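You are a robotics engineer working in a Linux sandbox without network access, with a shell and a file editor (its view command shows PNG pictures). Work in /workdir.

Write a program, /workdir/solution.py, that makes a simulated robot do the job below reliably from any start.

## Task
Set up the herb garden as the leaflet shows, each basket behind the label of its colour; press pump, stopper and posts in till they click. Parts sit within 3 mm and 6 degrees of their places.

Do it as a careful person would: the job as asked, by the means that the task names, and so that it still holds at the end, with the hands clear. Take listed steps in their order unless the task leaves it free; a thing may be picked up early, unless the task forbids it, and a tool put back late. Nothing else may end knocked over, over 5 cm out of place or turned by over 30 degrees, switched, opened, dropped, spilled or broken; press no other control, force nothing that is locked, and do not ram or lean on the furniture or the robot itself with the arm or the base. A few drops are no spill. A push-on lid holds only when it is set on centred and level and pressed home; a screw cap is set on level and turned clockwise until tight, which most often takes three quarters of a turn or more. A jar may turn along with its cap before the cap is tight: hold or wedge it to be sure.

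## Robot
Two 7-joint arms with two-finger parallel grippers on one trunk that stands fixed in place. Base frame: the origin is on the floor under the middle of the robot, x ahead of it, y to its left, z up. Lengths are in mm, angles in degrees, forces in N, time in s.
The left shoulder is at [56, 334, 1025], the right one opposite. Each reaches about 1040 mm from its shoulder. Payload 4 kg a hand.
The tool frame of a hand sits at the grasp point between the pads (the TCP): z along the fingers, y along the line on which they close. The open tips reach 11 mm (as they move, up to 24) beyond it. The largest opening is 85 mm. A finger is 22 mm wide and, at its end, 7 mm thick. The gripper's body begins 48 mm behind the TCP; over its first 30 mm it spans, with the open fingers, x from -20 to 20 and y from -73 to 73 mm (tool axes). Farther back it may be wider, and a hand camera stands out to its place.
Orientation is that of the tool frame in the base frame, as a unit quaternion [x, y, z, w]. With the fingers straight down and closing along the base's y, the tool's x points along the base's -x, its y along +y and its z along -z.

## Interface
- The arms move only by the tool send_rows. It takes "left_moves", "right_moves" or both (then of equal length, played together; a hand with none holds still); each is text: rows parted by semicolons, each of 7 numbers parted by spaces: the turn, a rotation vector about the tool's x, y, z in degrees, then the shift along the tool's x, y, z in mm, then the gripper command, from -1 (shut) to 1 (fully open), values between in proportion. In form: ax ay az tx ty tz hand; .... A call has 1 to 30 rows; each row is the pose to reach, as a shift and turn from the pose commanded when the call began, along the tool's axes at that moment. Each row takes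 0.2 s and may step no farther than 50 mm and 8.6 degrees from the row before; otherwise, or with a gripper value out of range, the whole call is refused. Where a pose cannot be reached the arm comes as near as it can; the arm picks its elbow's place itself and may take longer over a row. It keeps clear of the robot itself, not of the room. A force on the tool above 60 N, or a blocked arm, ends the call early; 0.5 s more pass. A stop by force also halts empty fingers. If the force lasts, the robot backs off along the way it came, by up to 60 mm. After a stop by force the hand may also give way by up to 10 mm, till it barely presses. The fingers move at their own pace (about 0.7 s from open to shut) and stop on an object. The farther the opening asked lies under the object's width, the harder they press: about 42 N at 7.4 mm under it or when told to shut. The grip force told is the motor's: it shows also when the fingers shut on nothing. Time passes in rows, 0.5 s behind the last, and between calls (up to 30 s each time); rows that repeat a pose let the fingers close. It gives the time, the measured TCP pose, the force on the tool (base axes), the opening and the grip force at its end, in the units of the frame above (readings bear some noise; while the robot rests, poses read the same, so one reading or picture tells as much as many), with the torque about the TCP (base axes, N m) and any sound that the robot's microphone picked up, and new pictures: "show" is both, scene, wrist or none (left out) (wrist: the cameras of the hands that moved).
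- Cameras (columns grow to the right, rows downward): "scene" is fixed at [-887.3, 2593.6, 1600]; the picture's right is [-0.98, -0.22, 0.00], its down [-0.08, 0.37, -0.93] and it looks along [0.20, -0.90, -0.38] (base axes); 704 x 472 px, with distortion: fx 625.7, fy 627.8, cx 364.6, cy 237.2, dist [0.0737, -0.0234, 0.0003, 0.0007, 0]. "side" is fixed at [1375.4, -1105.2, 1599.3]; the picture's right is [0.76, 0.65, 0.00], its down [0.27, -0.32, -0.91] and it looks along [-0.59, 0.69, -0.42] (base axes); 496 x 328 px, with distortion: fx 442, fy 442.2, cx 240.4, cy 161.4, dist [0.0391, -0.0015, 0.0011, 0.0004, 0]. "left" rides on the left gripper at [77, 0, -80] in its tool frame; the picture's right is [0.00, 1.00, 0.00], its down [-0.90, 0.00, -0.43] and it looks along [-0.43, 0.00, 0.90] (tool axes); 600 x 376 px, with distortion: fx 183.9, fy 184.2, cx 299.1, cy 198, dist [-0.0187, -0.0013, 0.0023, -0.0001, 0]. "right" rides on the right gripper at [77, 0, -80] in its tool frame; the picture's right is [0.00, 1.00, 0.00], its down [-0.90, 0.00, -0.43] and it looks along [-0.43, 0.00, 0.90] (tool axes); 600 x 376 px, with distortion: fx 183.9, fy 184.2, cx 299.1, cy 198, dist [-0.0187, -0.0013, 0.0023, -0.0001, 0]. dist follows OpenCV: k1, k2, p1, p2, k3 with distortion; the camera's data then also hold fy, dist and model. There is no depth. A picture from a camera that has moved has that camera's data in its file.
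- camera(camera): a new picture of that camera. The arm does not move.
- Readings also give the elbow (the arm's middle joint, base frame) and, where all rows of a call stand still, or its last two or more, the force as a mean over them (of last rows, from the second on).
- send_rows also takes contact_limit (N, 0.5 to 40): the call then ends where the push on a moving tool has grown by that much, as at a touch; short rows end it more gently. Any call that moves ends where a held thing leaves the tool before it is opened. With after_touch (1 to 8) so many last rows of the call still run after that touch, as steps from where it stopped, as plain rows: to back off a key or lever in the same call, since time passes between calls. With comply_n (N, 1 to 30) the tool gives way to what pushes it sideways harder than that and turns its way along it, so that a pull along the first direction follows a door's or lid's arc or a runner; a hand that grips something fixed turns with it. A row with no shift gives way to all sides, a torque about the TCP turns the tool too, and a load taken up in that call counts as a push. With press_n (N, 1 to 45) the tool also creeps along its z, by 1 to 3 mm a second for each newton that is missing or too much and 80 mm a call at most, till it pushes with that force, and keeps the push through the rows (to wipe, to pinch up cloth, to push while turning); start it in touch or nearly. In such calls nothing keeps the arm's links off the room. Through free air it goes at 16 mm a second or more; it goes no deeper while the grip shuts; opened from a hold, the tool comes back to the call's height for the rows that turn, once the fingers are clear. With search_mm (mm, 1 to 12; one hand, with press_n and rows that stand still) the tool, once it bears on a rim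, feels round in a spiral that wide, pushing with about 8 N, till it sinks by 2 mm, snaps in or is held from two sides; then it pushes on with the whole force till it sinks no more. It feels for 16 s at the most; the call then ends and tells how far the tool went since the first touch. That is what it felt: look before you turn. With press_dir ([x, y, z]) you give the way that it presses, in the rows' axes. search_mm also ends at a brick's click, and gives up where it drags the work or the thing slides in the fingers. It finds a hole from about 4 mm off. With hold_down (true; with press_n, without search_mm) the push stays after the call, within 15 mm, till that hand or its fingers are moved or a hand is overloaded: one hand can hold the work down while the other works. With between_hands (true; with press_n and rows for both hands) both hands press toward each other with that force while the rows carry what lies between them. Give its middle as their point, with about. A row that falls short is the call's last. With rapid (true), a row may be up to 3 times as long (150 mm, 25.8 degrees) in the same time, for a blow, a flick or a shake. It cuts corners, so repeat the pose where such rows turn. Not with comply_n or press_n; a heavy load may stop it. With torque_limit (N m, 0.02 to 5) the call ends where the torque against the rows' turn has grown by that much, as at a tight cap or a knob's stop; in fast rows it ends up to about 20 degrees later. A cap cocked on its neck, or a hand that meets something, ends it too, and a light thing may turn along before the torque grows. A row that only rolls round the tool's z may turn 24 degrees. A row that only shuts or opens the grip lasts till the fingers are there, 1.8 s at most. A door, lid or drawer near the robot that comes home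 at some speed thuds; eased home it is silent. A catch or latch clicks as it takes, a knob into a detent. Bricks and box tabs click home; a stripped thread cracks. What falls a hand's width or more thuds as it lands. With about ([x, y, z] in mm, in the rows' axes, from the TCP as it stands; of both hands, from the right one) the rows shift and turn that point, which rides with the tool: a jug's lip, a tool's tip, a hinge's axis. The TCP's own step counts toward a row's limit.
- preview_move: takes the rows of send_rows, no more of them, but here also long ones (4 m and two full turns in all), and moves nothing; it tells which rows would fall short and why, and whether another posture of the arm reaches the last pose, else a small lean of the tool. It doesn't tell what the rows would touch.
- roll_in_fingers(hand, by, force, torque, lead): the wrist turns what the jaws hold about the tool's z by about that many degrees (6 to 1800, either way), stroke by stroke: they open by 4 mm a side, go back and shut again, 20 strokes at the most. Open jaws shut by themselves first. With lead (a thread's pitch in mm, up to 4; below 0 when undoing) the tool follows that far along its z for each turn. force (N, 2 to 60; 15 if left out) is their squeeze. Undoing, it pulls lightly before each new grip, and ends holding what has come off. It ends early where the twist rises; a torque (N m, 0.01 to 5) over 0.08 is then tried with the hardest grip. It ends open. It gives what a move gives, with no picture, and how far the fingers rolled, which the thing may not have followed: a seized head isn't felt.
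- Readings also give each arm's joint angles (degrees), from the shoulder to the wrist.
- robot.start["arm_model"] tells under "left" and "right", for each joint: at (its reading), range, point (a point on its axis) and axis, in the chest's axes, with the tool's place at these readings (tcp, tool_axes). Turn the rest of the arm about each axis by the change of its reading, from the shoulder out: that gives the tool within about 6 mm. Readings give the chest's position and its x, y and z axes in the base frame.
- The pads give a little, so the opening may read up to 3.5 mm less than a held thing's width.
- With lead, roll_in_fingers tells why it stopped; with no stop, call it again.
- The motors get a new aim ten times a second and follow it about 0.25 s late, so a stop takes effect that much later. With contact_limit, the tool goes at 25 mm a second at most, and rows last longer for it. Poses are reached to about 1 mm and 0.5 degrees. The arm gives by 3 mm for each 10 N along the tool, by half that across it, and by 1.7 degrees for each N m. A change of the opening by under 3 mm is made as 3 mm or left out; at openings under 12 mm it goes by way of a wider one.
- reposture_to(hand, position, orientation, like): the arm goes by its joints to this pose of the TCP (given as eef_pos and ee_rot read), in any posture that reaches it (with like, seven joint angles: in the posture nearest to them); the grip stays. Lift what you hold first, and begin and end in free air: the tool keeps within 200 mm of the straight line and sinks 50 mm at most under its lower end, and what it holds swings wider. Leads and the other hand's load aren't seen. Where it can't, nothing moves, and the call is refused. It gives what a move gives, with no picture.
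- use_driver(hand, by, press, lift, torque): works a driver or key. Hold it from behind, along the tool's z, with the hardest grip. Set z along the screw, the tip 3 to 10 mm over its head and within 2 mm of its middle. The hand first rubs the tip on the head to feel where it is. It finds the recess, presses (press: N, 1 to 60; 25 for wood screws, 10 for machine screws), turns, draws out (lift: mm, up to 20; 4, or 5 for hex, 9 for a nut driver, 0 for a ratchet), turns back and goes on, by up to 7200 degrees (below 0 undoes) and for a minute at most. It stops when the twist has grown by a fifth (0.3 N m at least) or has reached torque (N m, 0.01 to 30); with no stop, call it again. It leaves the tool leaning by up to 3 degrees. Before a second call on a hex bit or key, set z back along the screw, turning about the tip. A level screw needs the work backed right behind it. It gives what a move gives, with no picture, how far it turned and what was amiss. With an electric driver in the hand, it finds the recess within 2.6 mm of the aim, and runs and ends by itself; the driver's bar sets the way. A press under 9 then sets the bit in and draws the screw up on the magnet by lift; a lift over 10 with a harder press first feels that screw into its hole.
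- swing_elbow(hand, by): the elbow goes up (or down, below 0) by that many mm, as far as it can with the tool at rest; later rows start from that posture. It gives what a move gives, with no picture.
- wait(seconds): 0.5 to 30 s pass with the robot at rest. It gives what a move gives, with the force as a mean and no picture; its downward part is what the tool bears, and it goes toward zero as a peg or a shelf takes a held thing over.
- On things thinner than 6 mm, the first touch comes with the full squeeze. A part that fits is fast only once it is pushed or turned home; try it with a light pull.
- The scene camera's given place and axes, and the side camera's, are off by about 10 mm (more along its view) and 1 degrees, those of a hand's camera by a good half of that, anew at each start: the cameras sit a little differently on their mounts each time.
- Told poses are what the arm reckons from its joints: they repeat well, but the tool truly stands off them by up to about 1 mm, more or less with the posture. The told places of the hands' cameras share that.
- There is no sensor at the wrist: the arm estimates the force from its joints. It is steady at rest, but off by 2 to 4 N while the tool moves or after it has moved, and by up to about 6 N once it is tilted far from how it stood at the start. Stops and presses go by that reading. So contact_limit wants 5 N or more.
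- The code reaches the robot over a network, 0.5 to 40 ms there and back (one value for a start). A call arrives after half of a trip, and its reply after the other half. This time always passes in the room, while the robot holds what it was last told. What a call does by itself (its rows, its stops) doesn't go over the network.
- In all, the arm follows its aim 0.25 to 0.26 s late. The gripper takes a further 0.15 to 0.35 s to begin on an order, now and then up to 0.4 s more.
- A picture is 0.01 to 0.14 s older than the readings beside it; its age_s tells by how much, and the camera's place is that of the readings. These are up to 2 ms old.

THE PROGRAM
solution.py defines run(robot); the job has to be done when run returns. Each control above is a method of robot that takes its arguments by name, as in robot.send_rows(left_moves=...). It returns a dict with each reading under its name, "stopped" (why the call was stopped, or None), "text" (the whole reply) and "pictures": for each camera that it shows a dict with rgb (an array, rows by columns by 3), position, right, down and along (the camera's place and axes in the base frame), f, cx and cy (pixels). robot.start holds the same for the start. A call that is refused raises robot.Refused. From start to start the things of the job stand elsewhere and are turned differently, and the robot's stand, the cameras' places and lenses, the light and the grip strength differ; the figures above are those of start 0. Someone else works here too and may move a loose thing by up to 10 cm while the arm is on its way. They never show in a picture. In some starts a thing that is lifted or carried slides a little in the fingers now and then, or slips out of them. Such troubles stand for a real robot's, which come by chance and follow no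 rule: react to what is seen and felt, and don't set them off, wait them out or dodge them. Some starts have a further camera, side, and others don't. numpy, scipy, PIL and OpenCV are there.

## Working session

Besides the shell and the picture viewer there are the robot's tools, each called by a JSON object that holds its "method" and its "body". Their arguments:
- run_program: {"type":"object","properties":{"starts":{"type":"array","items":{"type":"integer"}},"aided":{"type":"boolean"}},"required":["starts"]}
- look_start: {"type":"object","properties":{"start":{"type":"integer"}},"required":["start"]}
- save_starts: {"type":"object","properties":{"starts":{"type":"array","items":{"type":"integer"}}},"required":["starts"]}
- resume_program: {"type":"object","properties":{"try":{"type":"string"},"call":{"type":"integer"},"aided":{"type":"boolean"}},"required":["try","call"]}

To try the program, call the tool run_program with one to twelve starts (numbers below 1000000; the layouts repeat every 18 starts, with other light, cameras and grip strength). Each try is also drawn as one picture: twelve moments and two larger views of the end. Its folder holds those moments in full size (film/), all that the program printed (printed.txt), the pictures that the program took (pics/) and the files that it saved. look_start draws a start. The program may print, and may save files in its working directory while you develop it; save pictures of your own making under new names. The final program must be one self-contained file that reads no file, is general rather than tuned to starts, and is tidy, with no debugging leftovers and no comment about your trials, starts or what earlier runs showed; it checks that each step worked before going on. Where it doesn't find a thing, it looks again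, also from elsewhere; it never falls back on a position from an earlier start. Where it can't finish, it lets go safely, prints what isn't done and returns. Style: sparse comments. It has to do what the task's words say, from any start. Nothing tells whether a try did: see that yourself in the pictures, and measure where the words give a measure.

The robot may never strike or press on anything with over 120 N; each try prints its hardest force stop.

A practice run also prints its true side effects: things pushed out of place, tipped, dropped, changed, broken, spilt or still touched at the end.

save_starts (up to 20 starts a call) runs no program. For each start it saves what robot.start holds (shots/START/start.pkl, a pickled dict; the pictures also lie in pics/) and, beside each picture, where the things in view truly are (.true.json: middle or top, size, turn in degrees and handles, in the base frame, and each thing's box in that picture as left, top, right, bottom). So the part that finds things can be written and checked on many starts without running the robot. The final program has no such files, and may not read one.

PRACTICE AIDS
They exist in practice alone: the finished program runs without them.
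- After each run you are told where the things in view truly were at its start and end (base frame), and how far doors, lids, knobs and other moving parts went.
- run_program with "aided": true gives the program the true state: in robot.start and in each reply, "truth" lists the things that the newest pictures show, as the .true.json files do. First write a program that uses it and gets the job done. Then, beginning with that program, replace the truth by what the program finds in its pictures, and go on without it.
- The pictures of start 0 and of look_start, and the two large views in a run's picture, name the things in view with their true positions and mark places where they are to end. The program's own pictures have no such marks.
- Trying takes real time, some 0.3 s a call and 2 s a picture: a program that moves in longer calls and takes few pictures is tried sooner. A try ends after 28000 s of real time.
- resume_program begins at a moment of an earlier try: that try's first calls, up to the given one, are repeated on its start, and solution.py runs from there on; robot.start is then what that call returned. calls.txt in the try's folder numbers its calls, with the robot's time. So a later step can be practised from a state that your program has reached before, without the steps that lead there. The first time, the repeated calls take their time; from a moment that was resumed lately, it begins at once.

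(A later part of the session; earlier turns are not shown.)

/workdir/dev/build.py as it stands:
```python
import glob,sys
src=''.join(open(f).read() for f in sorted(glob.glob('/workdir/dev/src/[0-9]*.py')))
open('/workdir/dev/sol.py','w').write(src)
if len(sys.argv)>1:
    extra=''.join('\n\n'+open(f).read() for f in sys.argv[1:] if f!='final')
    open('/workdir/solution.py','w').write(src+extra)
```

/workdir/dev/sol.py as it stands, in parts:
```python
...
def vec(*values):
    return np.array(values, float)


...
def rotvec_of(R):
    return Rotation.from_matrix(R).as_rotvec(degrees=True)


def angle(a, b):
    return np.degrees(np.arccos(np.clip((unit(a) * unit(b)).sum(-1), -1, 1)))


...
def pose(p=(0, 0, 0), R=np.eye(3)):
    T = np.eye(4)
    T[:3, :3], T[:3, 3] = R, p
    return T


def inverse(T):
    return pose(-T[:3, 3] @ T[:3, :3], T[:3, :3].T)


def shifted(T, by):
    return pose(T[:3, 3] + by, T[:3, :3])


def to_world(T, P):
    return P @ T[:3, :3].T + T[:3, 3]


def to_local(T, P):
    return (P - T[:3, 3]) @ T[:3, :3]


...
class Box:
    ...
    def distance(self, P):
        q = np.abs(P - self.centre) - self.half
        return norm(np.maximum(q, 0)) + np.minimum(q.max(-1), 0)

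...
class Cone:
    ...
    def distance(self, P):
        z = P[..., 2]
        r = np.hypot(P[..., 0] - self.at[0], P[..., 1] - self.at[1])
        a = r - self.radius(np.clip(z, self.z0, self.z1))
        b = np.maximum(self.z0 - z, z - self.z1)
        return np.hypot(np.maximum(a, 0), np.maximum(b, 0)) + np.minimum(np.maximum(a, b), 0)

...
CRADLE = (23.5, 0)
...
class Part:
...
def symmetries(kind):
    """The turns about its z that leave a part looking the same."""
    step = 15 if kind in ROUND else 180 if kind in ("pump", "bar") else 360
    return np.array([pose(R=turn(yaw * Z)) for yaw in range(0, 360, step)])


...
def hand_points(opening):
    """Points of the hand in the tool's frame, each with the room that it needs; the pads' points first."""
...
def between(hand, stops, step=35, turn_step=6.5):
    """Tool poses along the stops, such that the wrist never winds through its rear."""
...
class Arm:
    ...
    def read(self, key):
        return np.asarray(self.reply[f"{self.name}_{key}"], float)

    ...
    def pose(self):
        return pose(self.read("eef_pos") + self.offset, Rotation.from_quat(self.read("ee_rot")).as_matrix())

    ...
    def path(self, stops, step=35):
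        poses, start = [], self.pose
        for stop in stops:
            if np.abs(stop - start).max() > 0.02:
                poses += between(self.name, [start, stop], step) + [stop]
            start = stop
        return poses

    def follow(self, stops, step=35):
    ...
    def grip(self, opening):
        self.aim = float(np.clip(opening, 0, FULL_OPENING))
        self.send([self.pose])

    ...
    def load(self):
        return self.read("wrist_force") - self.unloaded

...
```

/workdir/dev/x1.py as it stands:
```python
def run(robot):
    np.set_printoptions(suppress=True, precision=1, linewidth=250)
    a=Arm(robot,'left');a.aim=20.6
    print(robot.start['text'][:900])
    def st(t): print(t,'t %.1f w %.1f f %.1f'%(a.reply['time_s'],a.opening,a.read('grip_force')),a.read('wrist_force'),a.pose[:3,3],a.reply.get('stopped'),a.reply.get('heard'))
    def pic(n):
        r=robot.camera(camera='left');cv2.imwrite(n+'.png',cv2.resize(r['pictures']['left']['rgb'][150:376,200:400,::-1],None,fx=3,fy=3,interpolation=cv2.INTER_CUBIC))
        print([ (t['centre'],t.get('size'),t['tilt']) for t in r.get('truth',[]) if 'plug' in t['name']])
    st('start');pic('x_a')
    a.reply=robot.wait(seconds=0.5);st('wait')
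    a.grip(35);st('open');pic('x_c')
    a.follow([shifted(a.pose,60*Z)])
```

```bash
cd /workdir/dev && sed -i "s/print(robot.start\['text'\]\[:900\])/print(robot.start['text'][:260])/" x1.py && python build.py x1.py
```

```text
(no output)
```

{"method": "resume_program", "body": {"try": "runs/017_start0", "call": 430, "aided": true}}

```text
start 0: the program ran to its end; ended at 544 s after 5 calls; force stops 0; side effects: none; picture: runs/020_start0/film.png
truly, at the start (base frame, mm): grow deck middle [740.0, 415.0, 746.0], turned -90.0 degrees; basil basket middle [775.0, -112.0, 756.0], turned 5.0 degrees; peat plug middle [675.0, -82.0, 755.0], turned -13.0 degrees; clear dome middle [531.0, 56.0, 747.0], turned -124.0 degrees; thyme basket middle [765.0, -197.0, 756.0], turned -90.0 degrees; peat plug middle [850.0, -84.0, 743.0], turned -42.0 degrees; clear dome middle [640.0, -253.0, 747.0], turned -7.0 degrees; dill basket middle [765.0, -53.0, 756.0], turned -90.0 degrees; peat plug middle [685.0, -190.0, 755.0], turned -90.0 degrees; clear dome middle [639.0, -321.0, 735.0], turned 75.0 degrees; light bar middle [537.0, 251.0, 740.0], turned -81.0 degrees; water pump middle [639.0, 253.0, 745.0], turned 113.0 degrees; filler stopper middle [656.0, 460.0, 743.0], turned 152.0 degrees; lamp post middle [760.0, -263.0, 801.0], turned -90.0 degrees; lamp post middle [685.0, -263.0, 801.0], turned -90.0 degrees; garden board middle [670.0, 135.0, 735.0], turned -90.0 degrees
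truly, at the end (base frame, mm): grow deck middle [745.0, 136.0, 804.0], turned -90.0 degrees; basil basket middle [731.0, 199.0, 789.0], turned 22.0 degrees; peat plug middle [675.0, -82.0, 755.0], turned -13.0 degrees; clear dome middle [531.0, 56.0, 747.0], turned -124.0 degrees; thyme basket middle [732.0, 136.0, 789.0], turned -30.0 degrees; peat plug middle [850.0, -84.0, 743.0], turned -42.0 degrees; clear dome middle [640.0, -253.0, 747.0], turned -7.0 degrees; dill basket middle [731.0, 73.0, 789.0], turned -90.0 degrees; peat plug middle [685.0, -190.0, 755.0], turned -90.0 degrees; clear dome middle [639.0, -321.0, 735.0], turned 75.0 degrees; light bar middle [537.0, 251.0, 740.0], turned -81.0 degrees; filler stopper middle [774.0, 72.0, 807.0], turned 121.0 degrees; lamp post middle [760.0, -263.0, 801.0], turned -90.0 degrees; lamp post middle [685.0, -263.0, 801.0], turned -90.0 degrees; garden tank middle [746.0, 136.0, 764.0], turned -90.0 degrees; garden board middle [670.0, 135.0, 735.0], turned -90.0 degrees
time_s: 540.9
left_eef_pos: [675.9, -81.2, 796.1]
left_ee_rot: [0.952, -0.252, 0.169, 0.044]
left_wrist_force: [-0.7, -1.4, -0.5]
left_mean force: [-0.56, -1.48, -0.7]
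left_wrist_torque: [0.21, 0.04, 0.29]
left_gripper_width: 21.6
left_grip_force: 20.1
left_jo
start t 540.9 w 21.6 f 20.1 [-0.7 -1.4 -0.5] [675.9 -81.2 796.1] None None
[([676.0, -82.0, 756.0], [24.0, 24.0, 47.0], 1), ([850.0, -84.0, 743.0], [24.0, 24.0, 47.0], 0), ([685.0, -190.0, 755.0], [24.0, 24.0, 47.0], 0)]
wait t 542.0 w 20.8 f 0.2 [-0.7 -1.5 -0.9] [675.8 -81.2 796.2] None None
open t 543.1 w 34.8 f 0.0 [-0.5 -1.5 -0.9] [675.9 -81.2 796.2] None None
[([675.0, -82.0, 755.0], [24.0, 24.0, 47.0], 0), ([850.0, -84.0, 743.0], [24.0, 24.0, 47.0], 0), ([685.0, -190.0, 755.0], [24.0, 24.0, 47.0], 0)]
```

```bash
cd /workdir && python -c "
import cv2,numpy as np
a=[cv2.imread(p) for p in ('runs/018_start0/x_a.png','runs/018_start0/x_b.png','runs/020_start0/x_a.png','runs/020_start0/x_c.png')]
cv2.imwrite('tmp/m.png',np.hstack([i[100:560,120:480] for i in a]))
"; sed -n 10,32p dev/e4.py | cut -c1-260
```

```text
            if 'heard' in b.last['text']: print({k:v for k,v in b.last.items() if 'sound' in k or 'heard' in k}); break
        b.grip(h,wo); b.by(h,[0,0,70],say='off'); b.move(h,p+[0,0,130],R); b.pic(h,'done',N)
    for N,S,G,yaw in((['basil'],A(775,-112,732),A(740.5,199,801-34),30),(['thyme'],A(765,-197,732),A(740.5,135,801-34),30),(['dill'],A(765,-53,732),A(740.5,71,801-34),20)):
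        R=ori(0,38); b.move(h,[650,-150,960],R)
        p=b.pick(h,S+A(7,0,47),R,36,50,wg=30,names=N); c=R.T@(S-p)
        b.by(h,[0,0,150],say='lift'); R=ori(yaw,38)
        put(N,G-R@c,R,50)
    N=['plug'];S=A(675,-82,732);R=ori(0,38); b.move(h,[650,-100,960],R)
    p=b.pick(h,S+A(7,0,44),R,23,40,wg=21,names=N); c=R.T@(S-p)
    b.by(h,[0,0,150],say='lift'); R=ori(30,38)
    put(N,A(740.5,199,772)-R@c,R,36)
    N=['dome'];S=A(531,56,732);R=ori(30,38); b.move(h,[531,56,960],R)
    p=b.pick(h,S+Rz(30)@A(7,0,10),R,45,62,wg=43,names=N); c=R.T@(S-p)
    b.by(h,[0,0,150],say='lift')
    put(N,A(740.5,199,805)-R@c,R,56)
```

View /workdir/tmp/m.png

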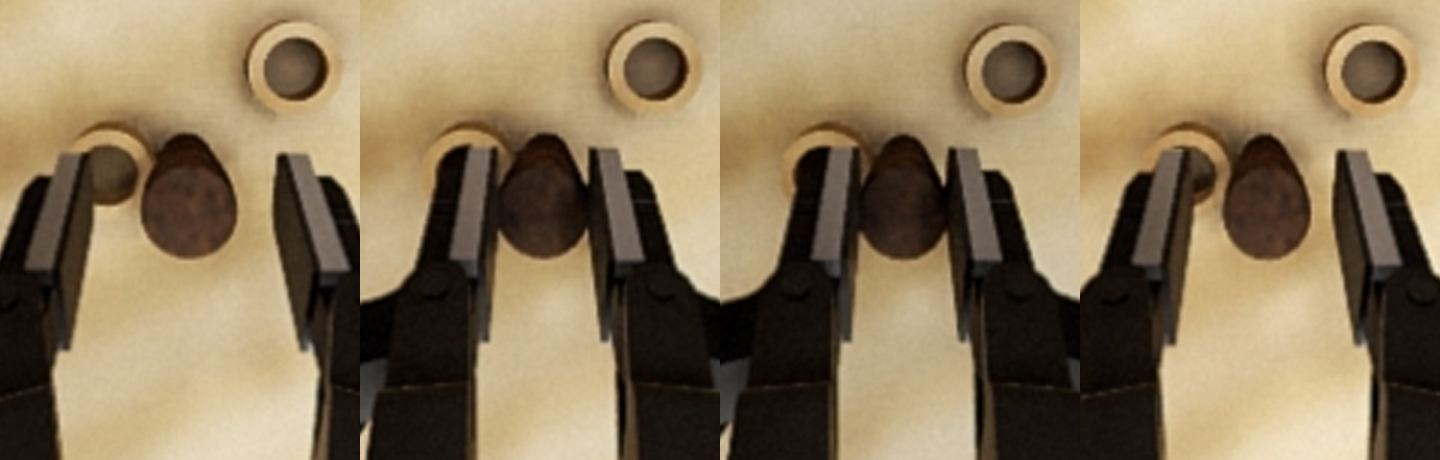

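```bash
cd /workdir/dev && cat > x1.py <<'EOF'
def run(robot):
    a=Arm(robot,'left');a.aim=44.0
    def st(): return '%.1f/%.1f'%(a.opening,a.read('grip_force'))
    for aim in [23,22.6,22.2,21.9,21.6,21.3,21,20.8,20.6,20.4,20.2,20,19.5]:
        out=[]
        for op in (44,44,33,33,28,28):
            a.grip(op);t=a.reply['time_s'];a.grip(aim);out.append(st()+'(%.1f)'%(a.reply['time_s']-t)+('!' if a.reply['stopped'] else ''))
            a.reply=robot.wait(seconds=0.5);out[-1]+='>'+st()
        print(aim,*out)
    a.grip(40);a.follow([shifted(a.pose,60*Z)])
EOF
python build.py x1.py
```

```text
(no output)
```

{"method": "resume_program", "body": {"try": "runs/017_start0", "call": 429}}

```text
start 0: the program ran to its end; ended at 801 s after 236 calls; force stops 0; side effects: hg sponge0 broken; picture: runs/021_start0/film.png
truly, at the start (base frame, mm): grow deck middle [740.0, 415.0, 746.0], turned -90.0 degrees; basil basket middle [775.0, -112.0, 756.0], turned 5.0 degrees; peat plug middle [675.0, -82.0, 755.0], turned -13.0 degrees; clear dome middle [531.0, 56.0, 747.0], turned -124.0 degrees; thyme basket middle [765.0, -197.0, 756.0], turned -90.0 degrees; peat plug middle [850.0, -84.0, 743.0], turned -42.0 degrees; clear dome middle [640.0, -253.0, 747.0], turned -7.0 degrees; dill basket middle [765.0, -53.0, 756.0], turned -90.0 degrees; peat plug middle [685.0, -190.0, 755.0], turned -90.0 degrees; clear dome middle [639.0, -321.0, 735.0], turned 75.0 degrees; light bar middle [537.0, 251.0, 740.0], turned -81.0 degrees; water pump middle [639.0, 253.0, 745.0], turned 113.0 degrees; filler stopper middle [656.0, 460.0, 743.0], turned 152.0 degrees; lamp post middle [760.0, -263.0, 801.0], turned -90.0 degrees; lamp post middle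 [685.0, -263.0, 801.0], turned -90.0 degrees; garden board middle [670.0, 135.0, 735.0], turned -90.0 degrees
truly, at the end (base frame, mm): grow deck middle [745.0, 136.0, 804.0], turned -90.0 degrees; basil basket middle [731.0, 199.0, 789.0], turned 22.0 degrees; peat plug middle [675.0, -84.0, 755.0], turned -14.0 degrees; clear dome middle [531.0, 56.0, 747.0], turned -124.0 degrees; thyme basket middle [732.0, 136.0, 789.0], turned -30.0 degrees; peat plug middle [850.0, -84.0, 743.0], turned -42.0 degrees; clear dome middle [640.0, -253.0, 747.0], turned -7.0 degrees; dill basket middle [731.0, 73.0, 789.0], turned -90.0 degrees; peat plug middle [685.0, -190.0, 755.0], turned -90.0 degrees; clear dome middle [639.0, -321.0, 735.0], turned 75.0 degrees; light bar middle [537.0, 251.0, 740.0], turned -81.0 degrees; filler stopper middle [774.0, 72.0, 807.0], turned 121.0 degrees; lamp post middle [760.0, -263.0, 801.0], turned -90.0 degrees; lamp post middle [685.0, -263.0, 801.0], turned -90.0 degrees; garden tank middle [746.0, 136.0, 764.0], turned -90.0 degrees; garden board middle [670.0, 135.0, 735.0], turned -90.0 degrees
23 23.2/0.2(1.2)>23.2/0.0 23.2/0.0(1.4)>23.2/0.1 23.2/0.0(1.1)>23.2/0.1 23.2/0.1(1.1)>23.2/0.1 23.6/0.1(1.1)>23.6/0.1 23.6/0.0(1.1)>23.6/0.0
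22.6 22.8/1.7(1.1)>22.8/1.5 23.2/0.4(1.2)>23.2/0.3 23.2/0.7(1.0)>23.2/0.7 23.2/0.4(1.2)>23.2/0.5 23.2/0.0(0.9)>23.2/0.0 22.8/1.8(0.9)>22.8/1.3
22.2 22.8/1.3(1.3)>22.8/1.1 22.8/2.1(1.1)>22.8/2.6 22.8/1.4(1.1)>22.8/0.6 22.8/2.6(1.0)>22.8/2.1 22.8/1.7(1.2)>22.8/1.4 23.2/0.3(0.9)>23.2/0.9
21.9 22.8/2.1(1.3)>22.8/2.1 22.8/1.2(1.1)>22.8/0.9 22.8/2.5(1.1)>22.8/2.7 22.8/1.5(1.1)>22.8/1.8 22.8/2.4(1.2)>22.8/2.9 22.8/1.4(1.2)>22.8/1.2
21.6 22.8/2.7(1.2)>22.8/2.7 22.4/3.6(1.3)>22.4/3.5 22.4/3.9(1.1)>22.4/3.8 24.8/0.0(2.0)!>21.6/0.1 21.6/0.0(0.9)>21.6/0.1 21.6/0.0(1.2)>21.6/0.0
21.3 21.6/0.0(1.2)>21.6/0.0 21.6/0.1(1.1)>21.6/0.0 21.6/0.1(1.1)>21.6/0.0 21.6/0.2(1.1)>21.6/0.0 21.6/0.1(1.1)>21.6/0.1 21.6/0.1(1.1)>21.6/0.0
21 21.2/0.6(1.1)>21.2/1.3 21.2/0.5(1.2)>21.2/0.1 21.2/0.0(1.2)>21.2/0.5 21.2/0.1(1.1)>21.2/0.3 21.2/0.1(1.1)>21.2/0.1 21.2/0.1(1.1)>21.2/0.1
20.8 21.2/1.5(1.3)>21.2/1.7 21.2/1.0(1.3)>21.2/0.4 21.2/0.9(1.2)>21.2/0.5 21.2/1.0(1.2)>21.2/0.4 21.2/1.8(1.2)>21.2/1.7 21.2/0.8(1.1)>21.2/1.2
20.6 21.2/0.6(1.3)>21.2/0.4 20.8/1.8(1.1)>20.8/2.1 21.2/1.0(1.1)>21.2/0.9 21.2/1.3(1.2)>21.2/0.7 20.8/2.0(1.2)>20.8/1.9 21.2/0.7(1.2)>21.2/0.9
20.4 20.8/2.5(1.3)>20.8/2.3 21.2/1.4(1.1)>21.2/1.2 20.8/2.9(1.1)>20.8/3.0 21.2/1.5(0.9)>21.2/1.9 20.8/2.7(1.1)>20.8/2.7 21.2/1.3(1.0)>21.2/1.8
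20.2 20.8/2.7(1.2)>20.8/2.6 21.2/1.3(1.4)>21.2/1.5 20.8/2.7(1.1)>20.8/2.7 21.2/1.5(1.1)>21.2/0.8 20.8/2.9(1.1)>20.8/2.2 21.2/1.4(0.9)>21.2/1.5
20 20.8/2.7(1.1)>20.8/2.2 20.8/2.8(1.2)>20.8/3.2 28.4/0.1(2.1)!>20.4/1.8 20.4/0.8(1.2)>20.4/0.8 20.4/0.5(1.0)>20.4/0.3 20.8/0.2(1.6)>20.8/1.0
19.5 20.4/2.0(1.1)>20.4/2.2 20.0/3.5(1.3)>20.0/2.9 20.4/1.6(1.1)>20.4/1.6 20.4/2.8(1.1)>20.4/2.6 20.4/1.5(1.1)>20.4/1.5 20.4/2.7(1.2)>20.4/2.7
```

```bash
cd /workdir/dev
cat > /tmp/g.py <<'EOF'
import sys,pickle;sys.path.insert(0,'/workdir/dev')
from sol import *
np.set_printoptions(suppress=True, precision=1, linewidth=250)
P=pickle.load(open('/workdir/runs/017_start0/pics.pkl','rb'))
for i in (23,24,45):
    c=P[i];k,col,G=c['held'];tank=[Part(a,b,T) for a,b,T in c['parts'] if a=='tank'][0]
    T=tank.T@pose((*CRADLE,6))
    for S in symmetries('pump'):
        tool=T@S@G
        if tool[0,2]<0: continue
        H=hand_points(40);W=to_world(tool,H[:,:3]);d=tank.distance(W)-H[:,3];j=d.argmin()
        print(i,tool[:3,3],angle(tool[:3,2],-Z),d.min(),H[j],to_local(tank.T,W[j]))
EOF
python /tmp/g.py
```

```text
23 [766.3 136.4 766.7] 39.99999999999972 0.6686364594429779 [-11.   20.   22.2   0.7] [ 18.  -20.   11.1]
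24 [766.2 136.  765.4] 40.03980079758958 -0.016285272699186448 [-11.   20.   22.2   0.7] [ 18.2 -20.1   9.6]
45 [767.  137.4 771.2] 9.999999999999318 5.17306122163032 [-11.  -20.   22.2   0.7] [13.9 20.  15.8]
```

```bash
cd /workdir/dev && cat > x1.py <<'EOF'
def run(robot):
    np.set_printoptions(suppress=True, precision=1, linewidth=250)
    a=Arm(robot,'left');a.aim=44.0
    a.follow([shifted(a.pose,90*Z)]);a.reply=robot.wait(seconds=2)
    C=a.pose.copy();C0=C.copy();rng=np.random.default_rng(0)
    def go(T,rep):
        nonlocal C
        ps=between('left',[C,T],15)+[T]*rep
        rows='; '.join(' '.join('%.4f'%v for v in (*rotvec_of(s[:3,:3]),*s[:3,3],2*44/85-1)) for s in inverse(C)@np.array(ps))
        a.reply=robot.send_rows(left_moves=rows);C=T
        e=[a.pose[:3,3]-C[:3,3]];r=rotvec_of(a.pose[:3,:3]@C[:3,:3].T)
        for s in (0.5,1.5):
            a.reply=robot.wait(seconds=s);e.append(a.pose[:3,3]-C[:3,3])
        return e,r
    for d in [(30,0,0),(1,0,0),(1,0,0),(-1,0,0),(-1,0,0),(-1,0,0),(0,1,0),(0,1,0),(0,-1,0),(0,-1,0),(0,0,-30),(0,0,30),(-30,0,0),(0,0,-30),(0,30,0),(0,0,30),(0,-30,0),(0,0,-30),(0,0,-5),(0,0,5),(60,150,30),(0,0,-20),(-60,-150,0),(0,0,-10)]:
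        e,r=go(shifted(C,vec(*d)),0);print(d,*e,r)
EOF
python build.py x1.py
```

```text
(no output)
```

{"method": "resume_program", "body": {"try": "runs/017_start0", "call": 429}}

```text
start 0: the program ran to its end; ended at 644 s after 74 calls; force stops 0; side effects: none; picture: runs/022_start0/film.png
truly, at the start (base frame, mm): grow deck middle [740.0, 415.0, 746.0], turned -90.0 degrees; basil basket middle [775.0, -112.0, 756.0], turned 5.0 degrees; peat plug middle [675.0, -82.0, 755.0], turned -13.0 degrees; clear dome middle [531.0, 56.0, 747.0], turned -124.0 degrees; thyme basket middle [765.0, -197.0, 756.0], turned -90.0 degrees; peat plug middle [850.0, -84.0, 743.0], turned -42.0 degrees; clear dome middle [640.0, -253.0, 747.0], turned -7.0 degrees; dill basket middle [765.0, -53.0, 756.0], turned -90.0 degrees; peat plug middle [685.0, -190.0, 755.0], turned -90.0 degrees; clear dome middle [639.0, -321.0, 735.0], turned 75.0 degrees; light bar middle [537.0, 251.0, 740.0], turned -81.0 degrees; water pump middle [639.0, 253.0, 745.0], turned 113.0 degrees; filler stopper middle [656.0, 460.0, 743.0], turned 152.0 degrees; lamp post middle [760.0, -263.0, 801.0], turned -90.0 degrees; lamp post middle [685.0, -263.0, 801.0], turned -90.0 degrees; garden board middle [670.0, 135.0, 735.0], turned -90.0 degrees
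truly, at the end (base frame, mm): grow deck middle [745.0, 136.0, 804.0], turned -90.0 degrees; basil basket middle [731.0, 199.0, 789.0], turned 22.0 degrees; peat plug middle [676.0, -82.0, 755.0], turned -13.0 degrees; clear dome middle [531.0, 56.0, 747.0], turned -124.0 degrees; thyme basket middle [732.0, 136.0, 789.0], turned -30.0 degrees; peat plug middle [850.0, -84.0, 743.0], turned -42.0 degrees; clear dome middle [640.0, -253.0, 747.0], turned -7.0 degrees; dill basket middle [731.0, 73.0, 789.0], turned -90.0 degrees; peat plug middle [685.0, -190.0, 755.0], turned -90.0 degrees; clear dome middle [639.0, -321.0, 735.0], turned 75.0 degrees; light bar middle [537.0, 251.0, 740.0], turned -81.0 degrees; filler stopper middle [774.0, 72.0, 807.0], turned 121.0 degrees; lamp post middle [760.0, -263.0, 801.0], turned -90.0 degrees; lamp post middle [685.0, -263.0, 801.0], turned -90.0 degrees; garden tank middle [746.0, 136.0, 764.0], turned -90.0 degrees; garden board middle [670.0, 135.0, 735.0], turned -90.0 degrees
(30, 0, 0) [-0.6  0.3 -0.3] [-0.6  0.6 -0.2] [-0.6  0.6 -0.2] [ 0.   0.1 -0. ]
(1, 0, 0) [0.1 0.  0. ] [0.3 0.1 0.3] [0.3 0.1 0.2] [0. 0. 0.]
(1, 0, 0) [ 0.   0.1 -0.1] [0.  0.1 0. ] [0.  0.1 0. ] [0. 0. 0.]
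(-1, 0, 0) [0.2 0.  0.3] [0.1 0.  0.1] [0.1 0.  0.1] [0. 0. 0.]
(-1, 0, 0) [ 0.3 -0.2  0.3] [ 0.3 -0.2  0.1] [ 0.3 -0.2  0.1] [0. 0. 0.]
(-1, 0, 0) [0.  0.5 0.3] [0.  0.4 0.1] [0.  0.4 0.2] [0. 0. 0.]
(0, 1, 0) [-0.4  0.6  0.2] [-0.4  0.5  0.4] [-0.4  0.5  0.4] [0. 0. 0.]
(0, 1, 0) [0.3 0.3 0.2] [ 0.3  0.  -0.1] [ 0.3  0.  -0.1] [-0.  -0.1  0. ]
(0, -1, 0) [0.6 0.  0.1] [ 0.6  0.  -0.2] [ 0.6  0.  -0.2] [0. 0. 0.]
(0, -1, 0) [-0.5 -0.3 -0.2] [-0.4 -0.2 -0.1] [-0.4 -0.2 -0.1] [0. 0. 0.]
(0, 0, -30) [-0.7 -0.2 -0.1] [-0.4  0.1 -0.1] [-0.4  0.1 -0.1] [0. 0. 0.]
(0, 0, 30) [-0.5  0.2 -0.5] [-0.3  0.2 -0.2] [-0.3  0.2 -0.3] [0. 0. 0.]
(-30, 0, 0) [0. 1. 0.] [-0.2  0.7 -0.4] [-0.2  0.7 -0.3] [-0.  -0.1  0. ]
(0, 0, -30) [-0.1  0.4  0. ] [-0.1  0.3  0.2] [-0.2  0.3  0.2] [0. 0. 0.]
(0, 30, 0) [-0.2  0.  -0.1] [0.2 0.3 0.1] [0.2 0.3 0.1] [-0.  -0.1  0. ]
(0, 0, 30) [0.3 0.  0. ] [ 0.1  0.  -0.3] [ 0.1  0.  -0.3] [0. 0. 0.]
(0, -30, 0) [-0.1  0.4  1. ] [0.  0.4 0.9] [0.  0.4 0.9] [0. 0. 0.]
(0, 0, -30) [0.4 1.1 0.9] [0.5 0.8 1.3] [0.5 0.8 1.2] [0. 0. 0.]
(0, 0, -5) [0.4 0.4 0.3] [0.6 0.6 0.8] [0.5 0.6 0.7] [0. 0. 0.]
(0, 0, 5) [0.5 1.1 0.5] [0.5 1.  0.7] [0.5 1.  0.7] [0. 0. 0.]
(60, 150, 30) [ 0.9 -0.6  0.9] [ 0.8 -0.5  0.4] [ 0.9 -0.5  0.5] [0. 0. 0.]
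(0, 0, -20) [ 0.1 -0.1 -0.2] [ 0.2 -0.1  0.3] [ 0.2 -0.1  0.3] [0. 0. 0.]
(-60, -150, 0) [0.4 0.4 0.3] [-0.4  0.4  0.3] [-0.4  0.4  0.2] [ 0.1 -0.   0. ]
(0, 0, -10) [-0.4  0.   0.5] [-0.4  0.   0.5] [-0.4  0.   0.6] [0. 0. 0.]
```

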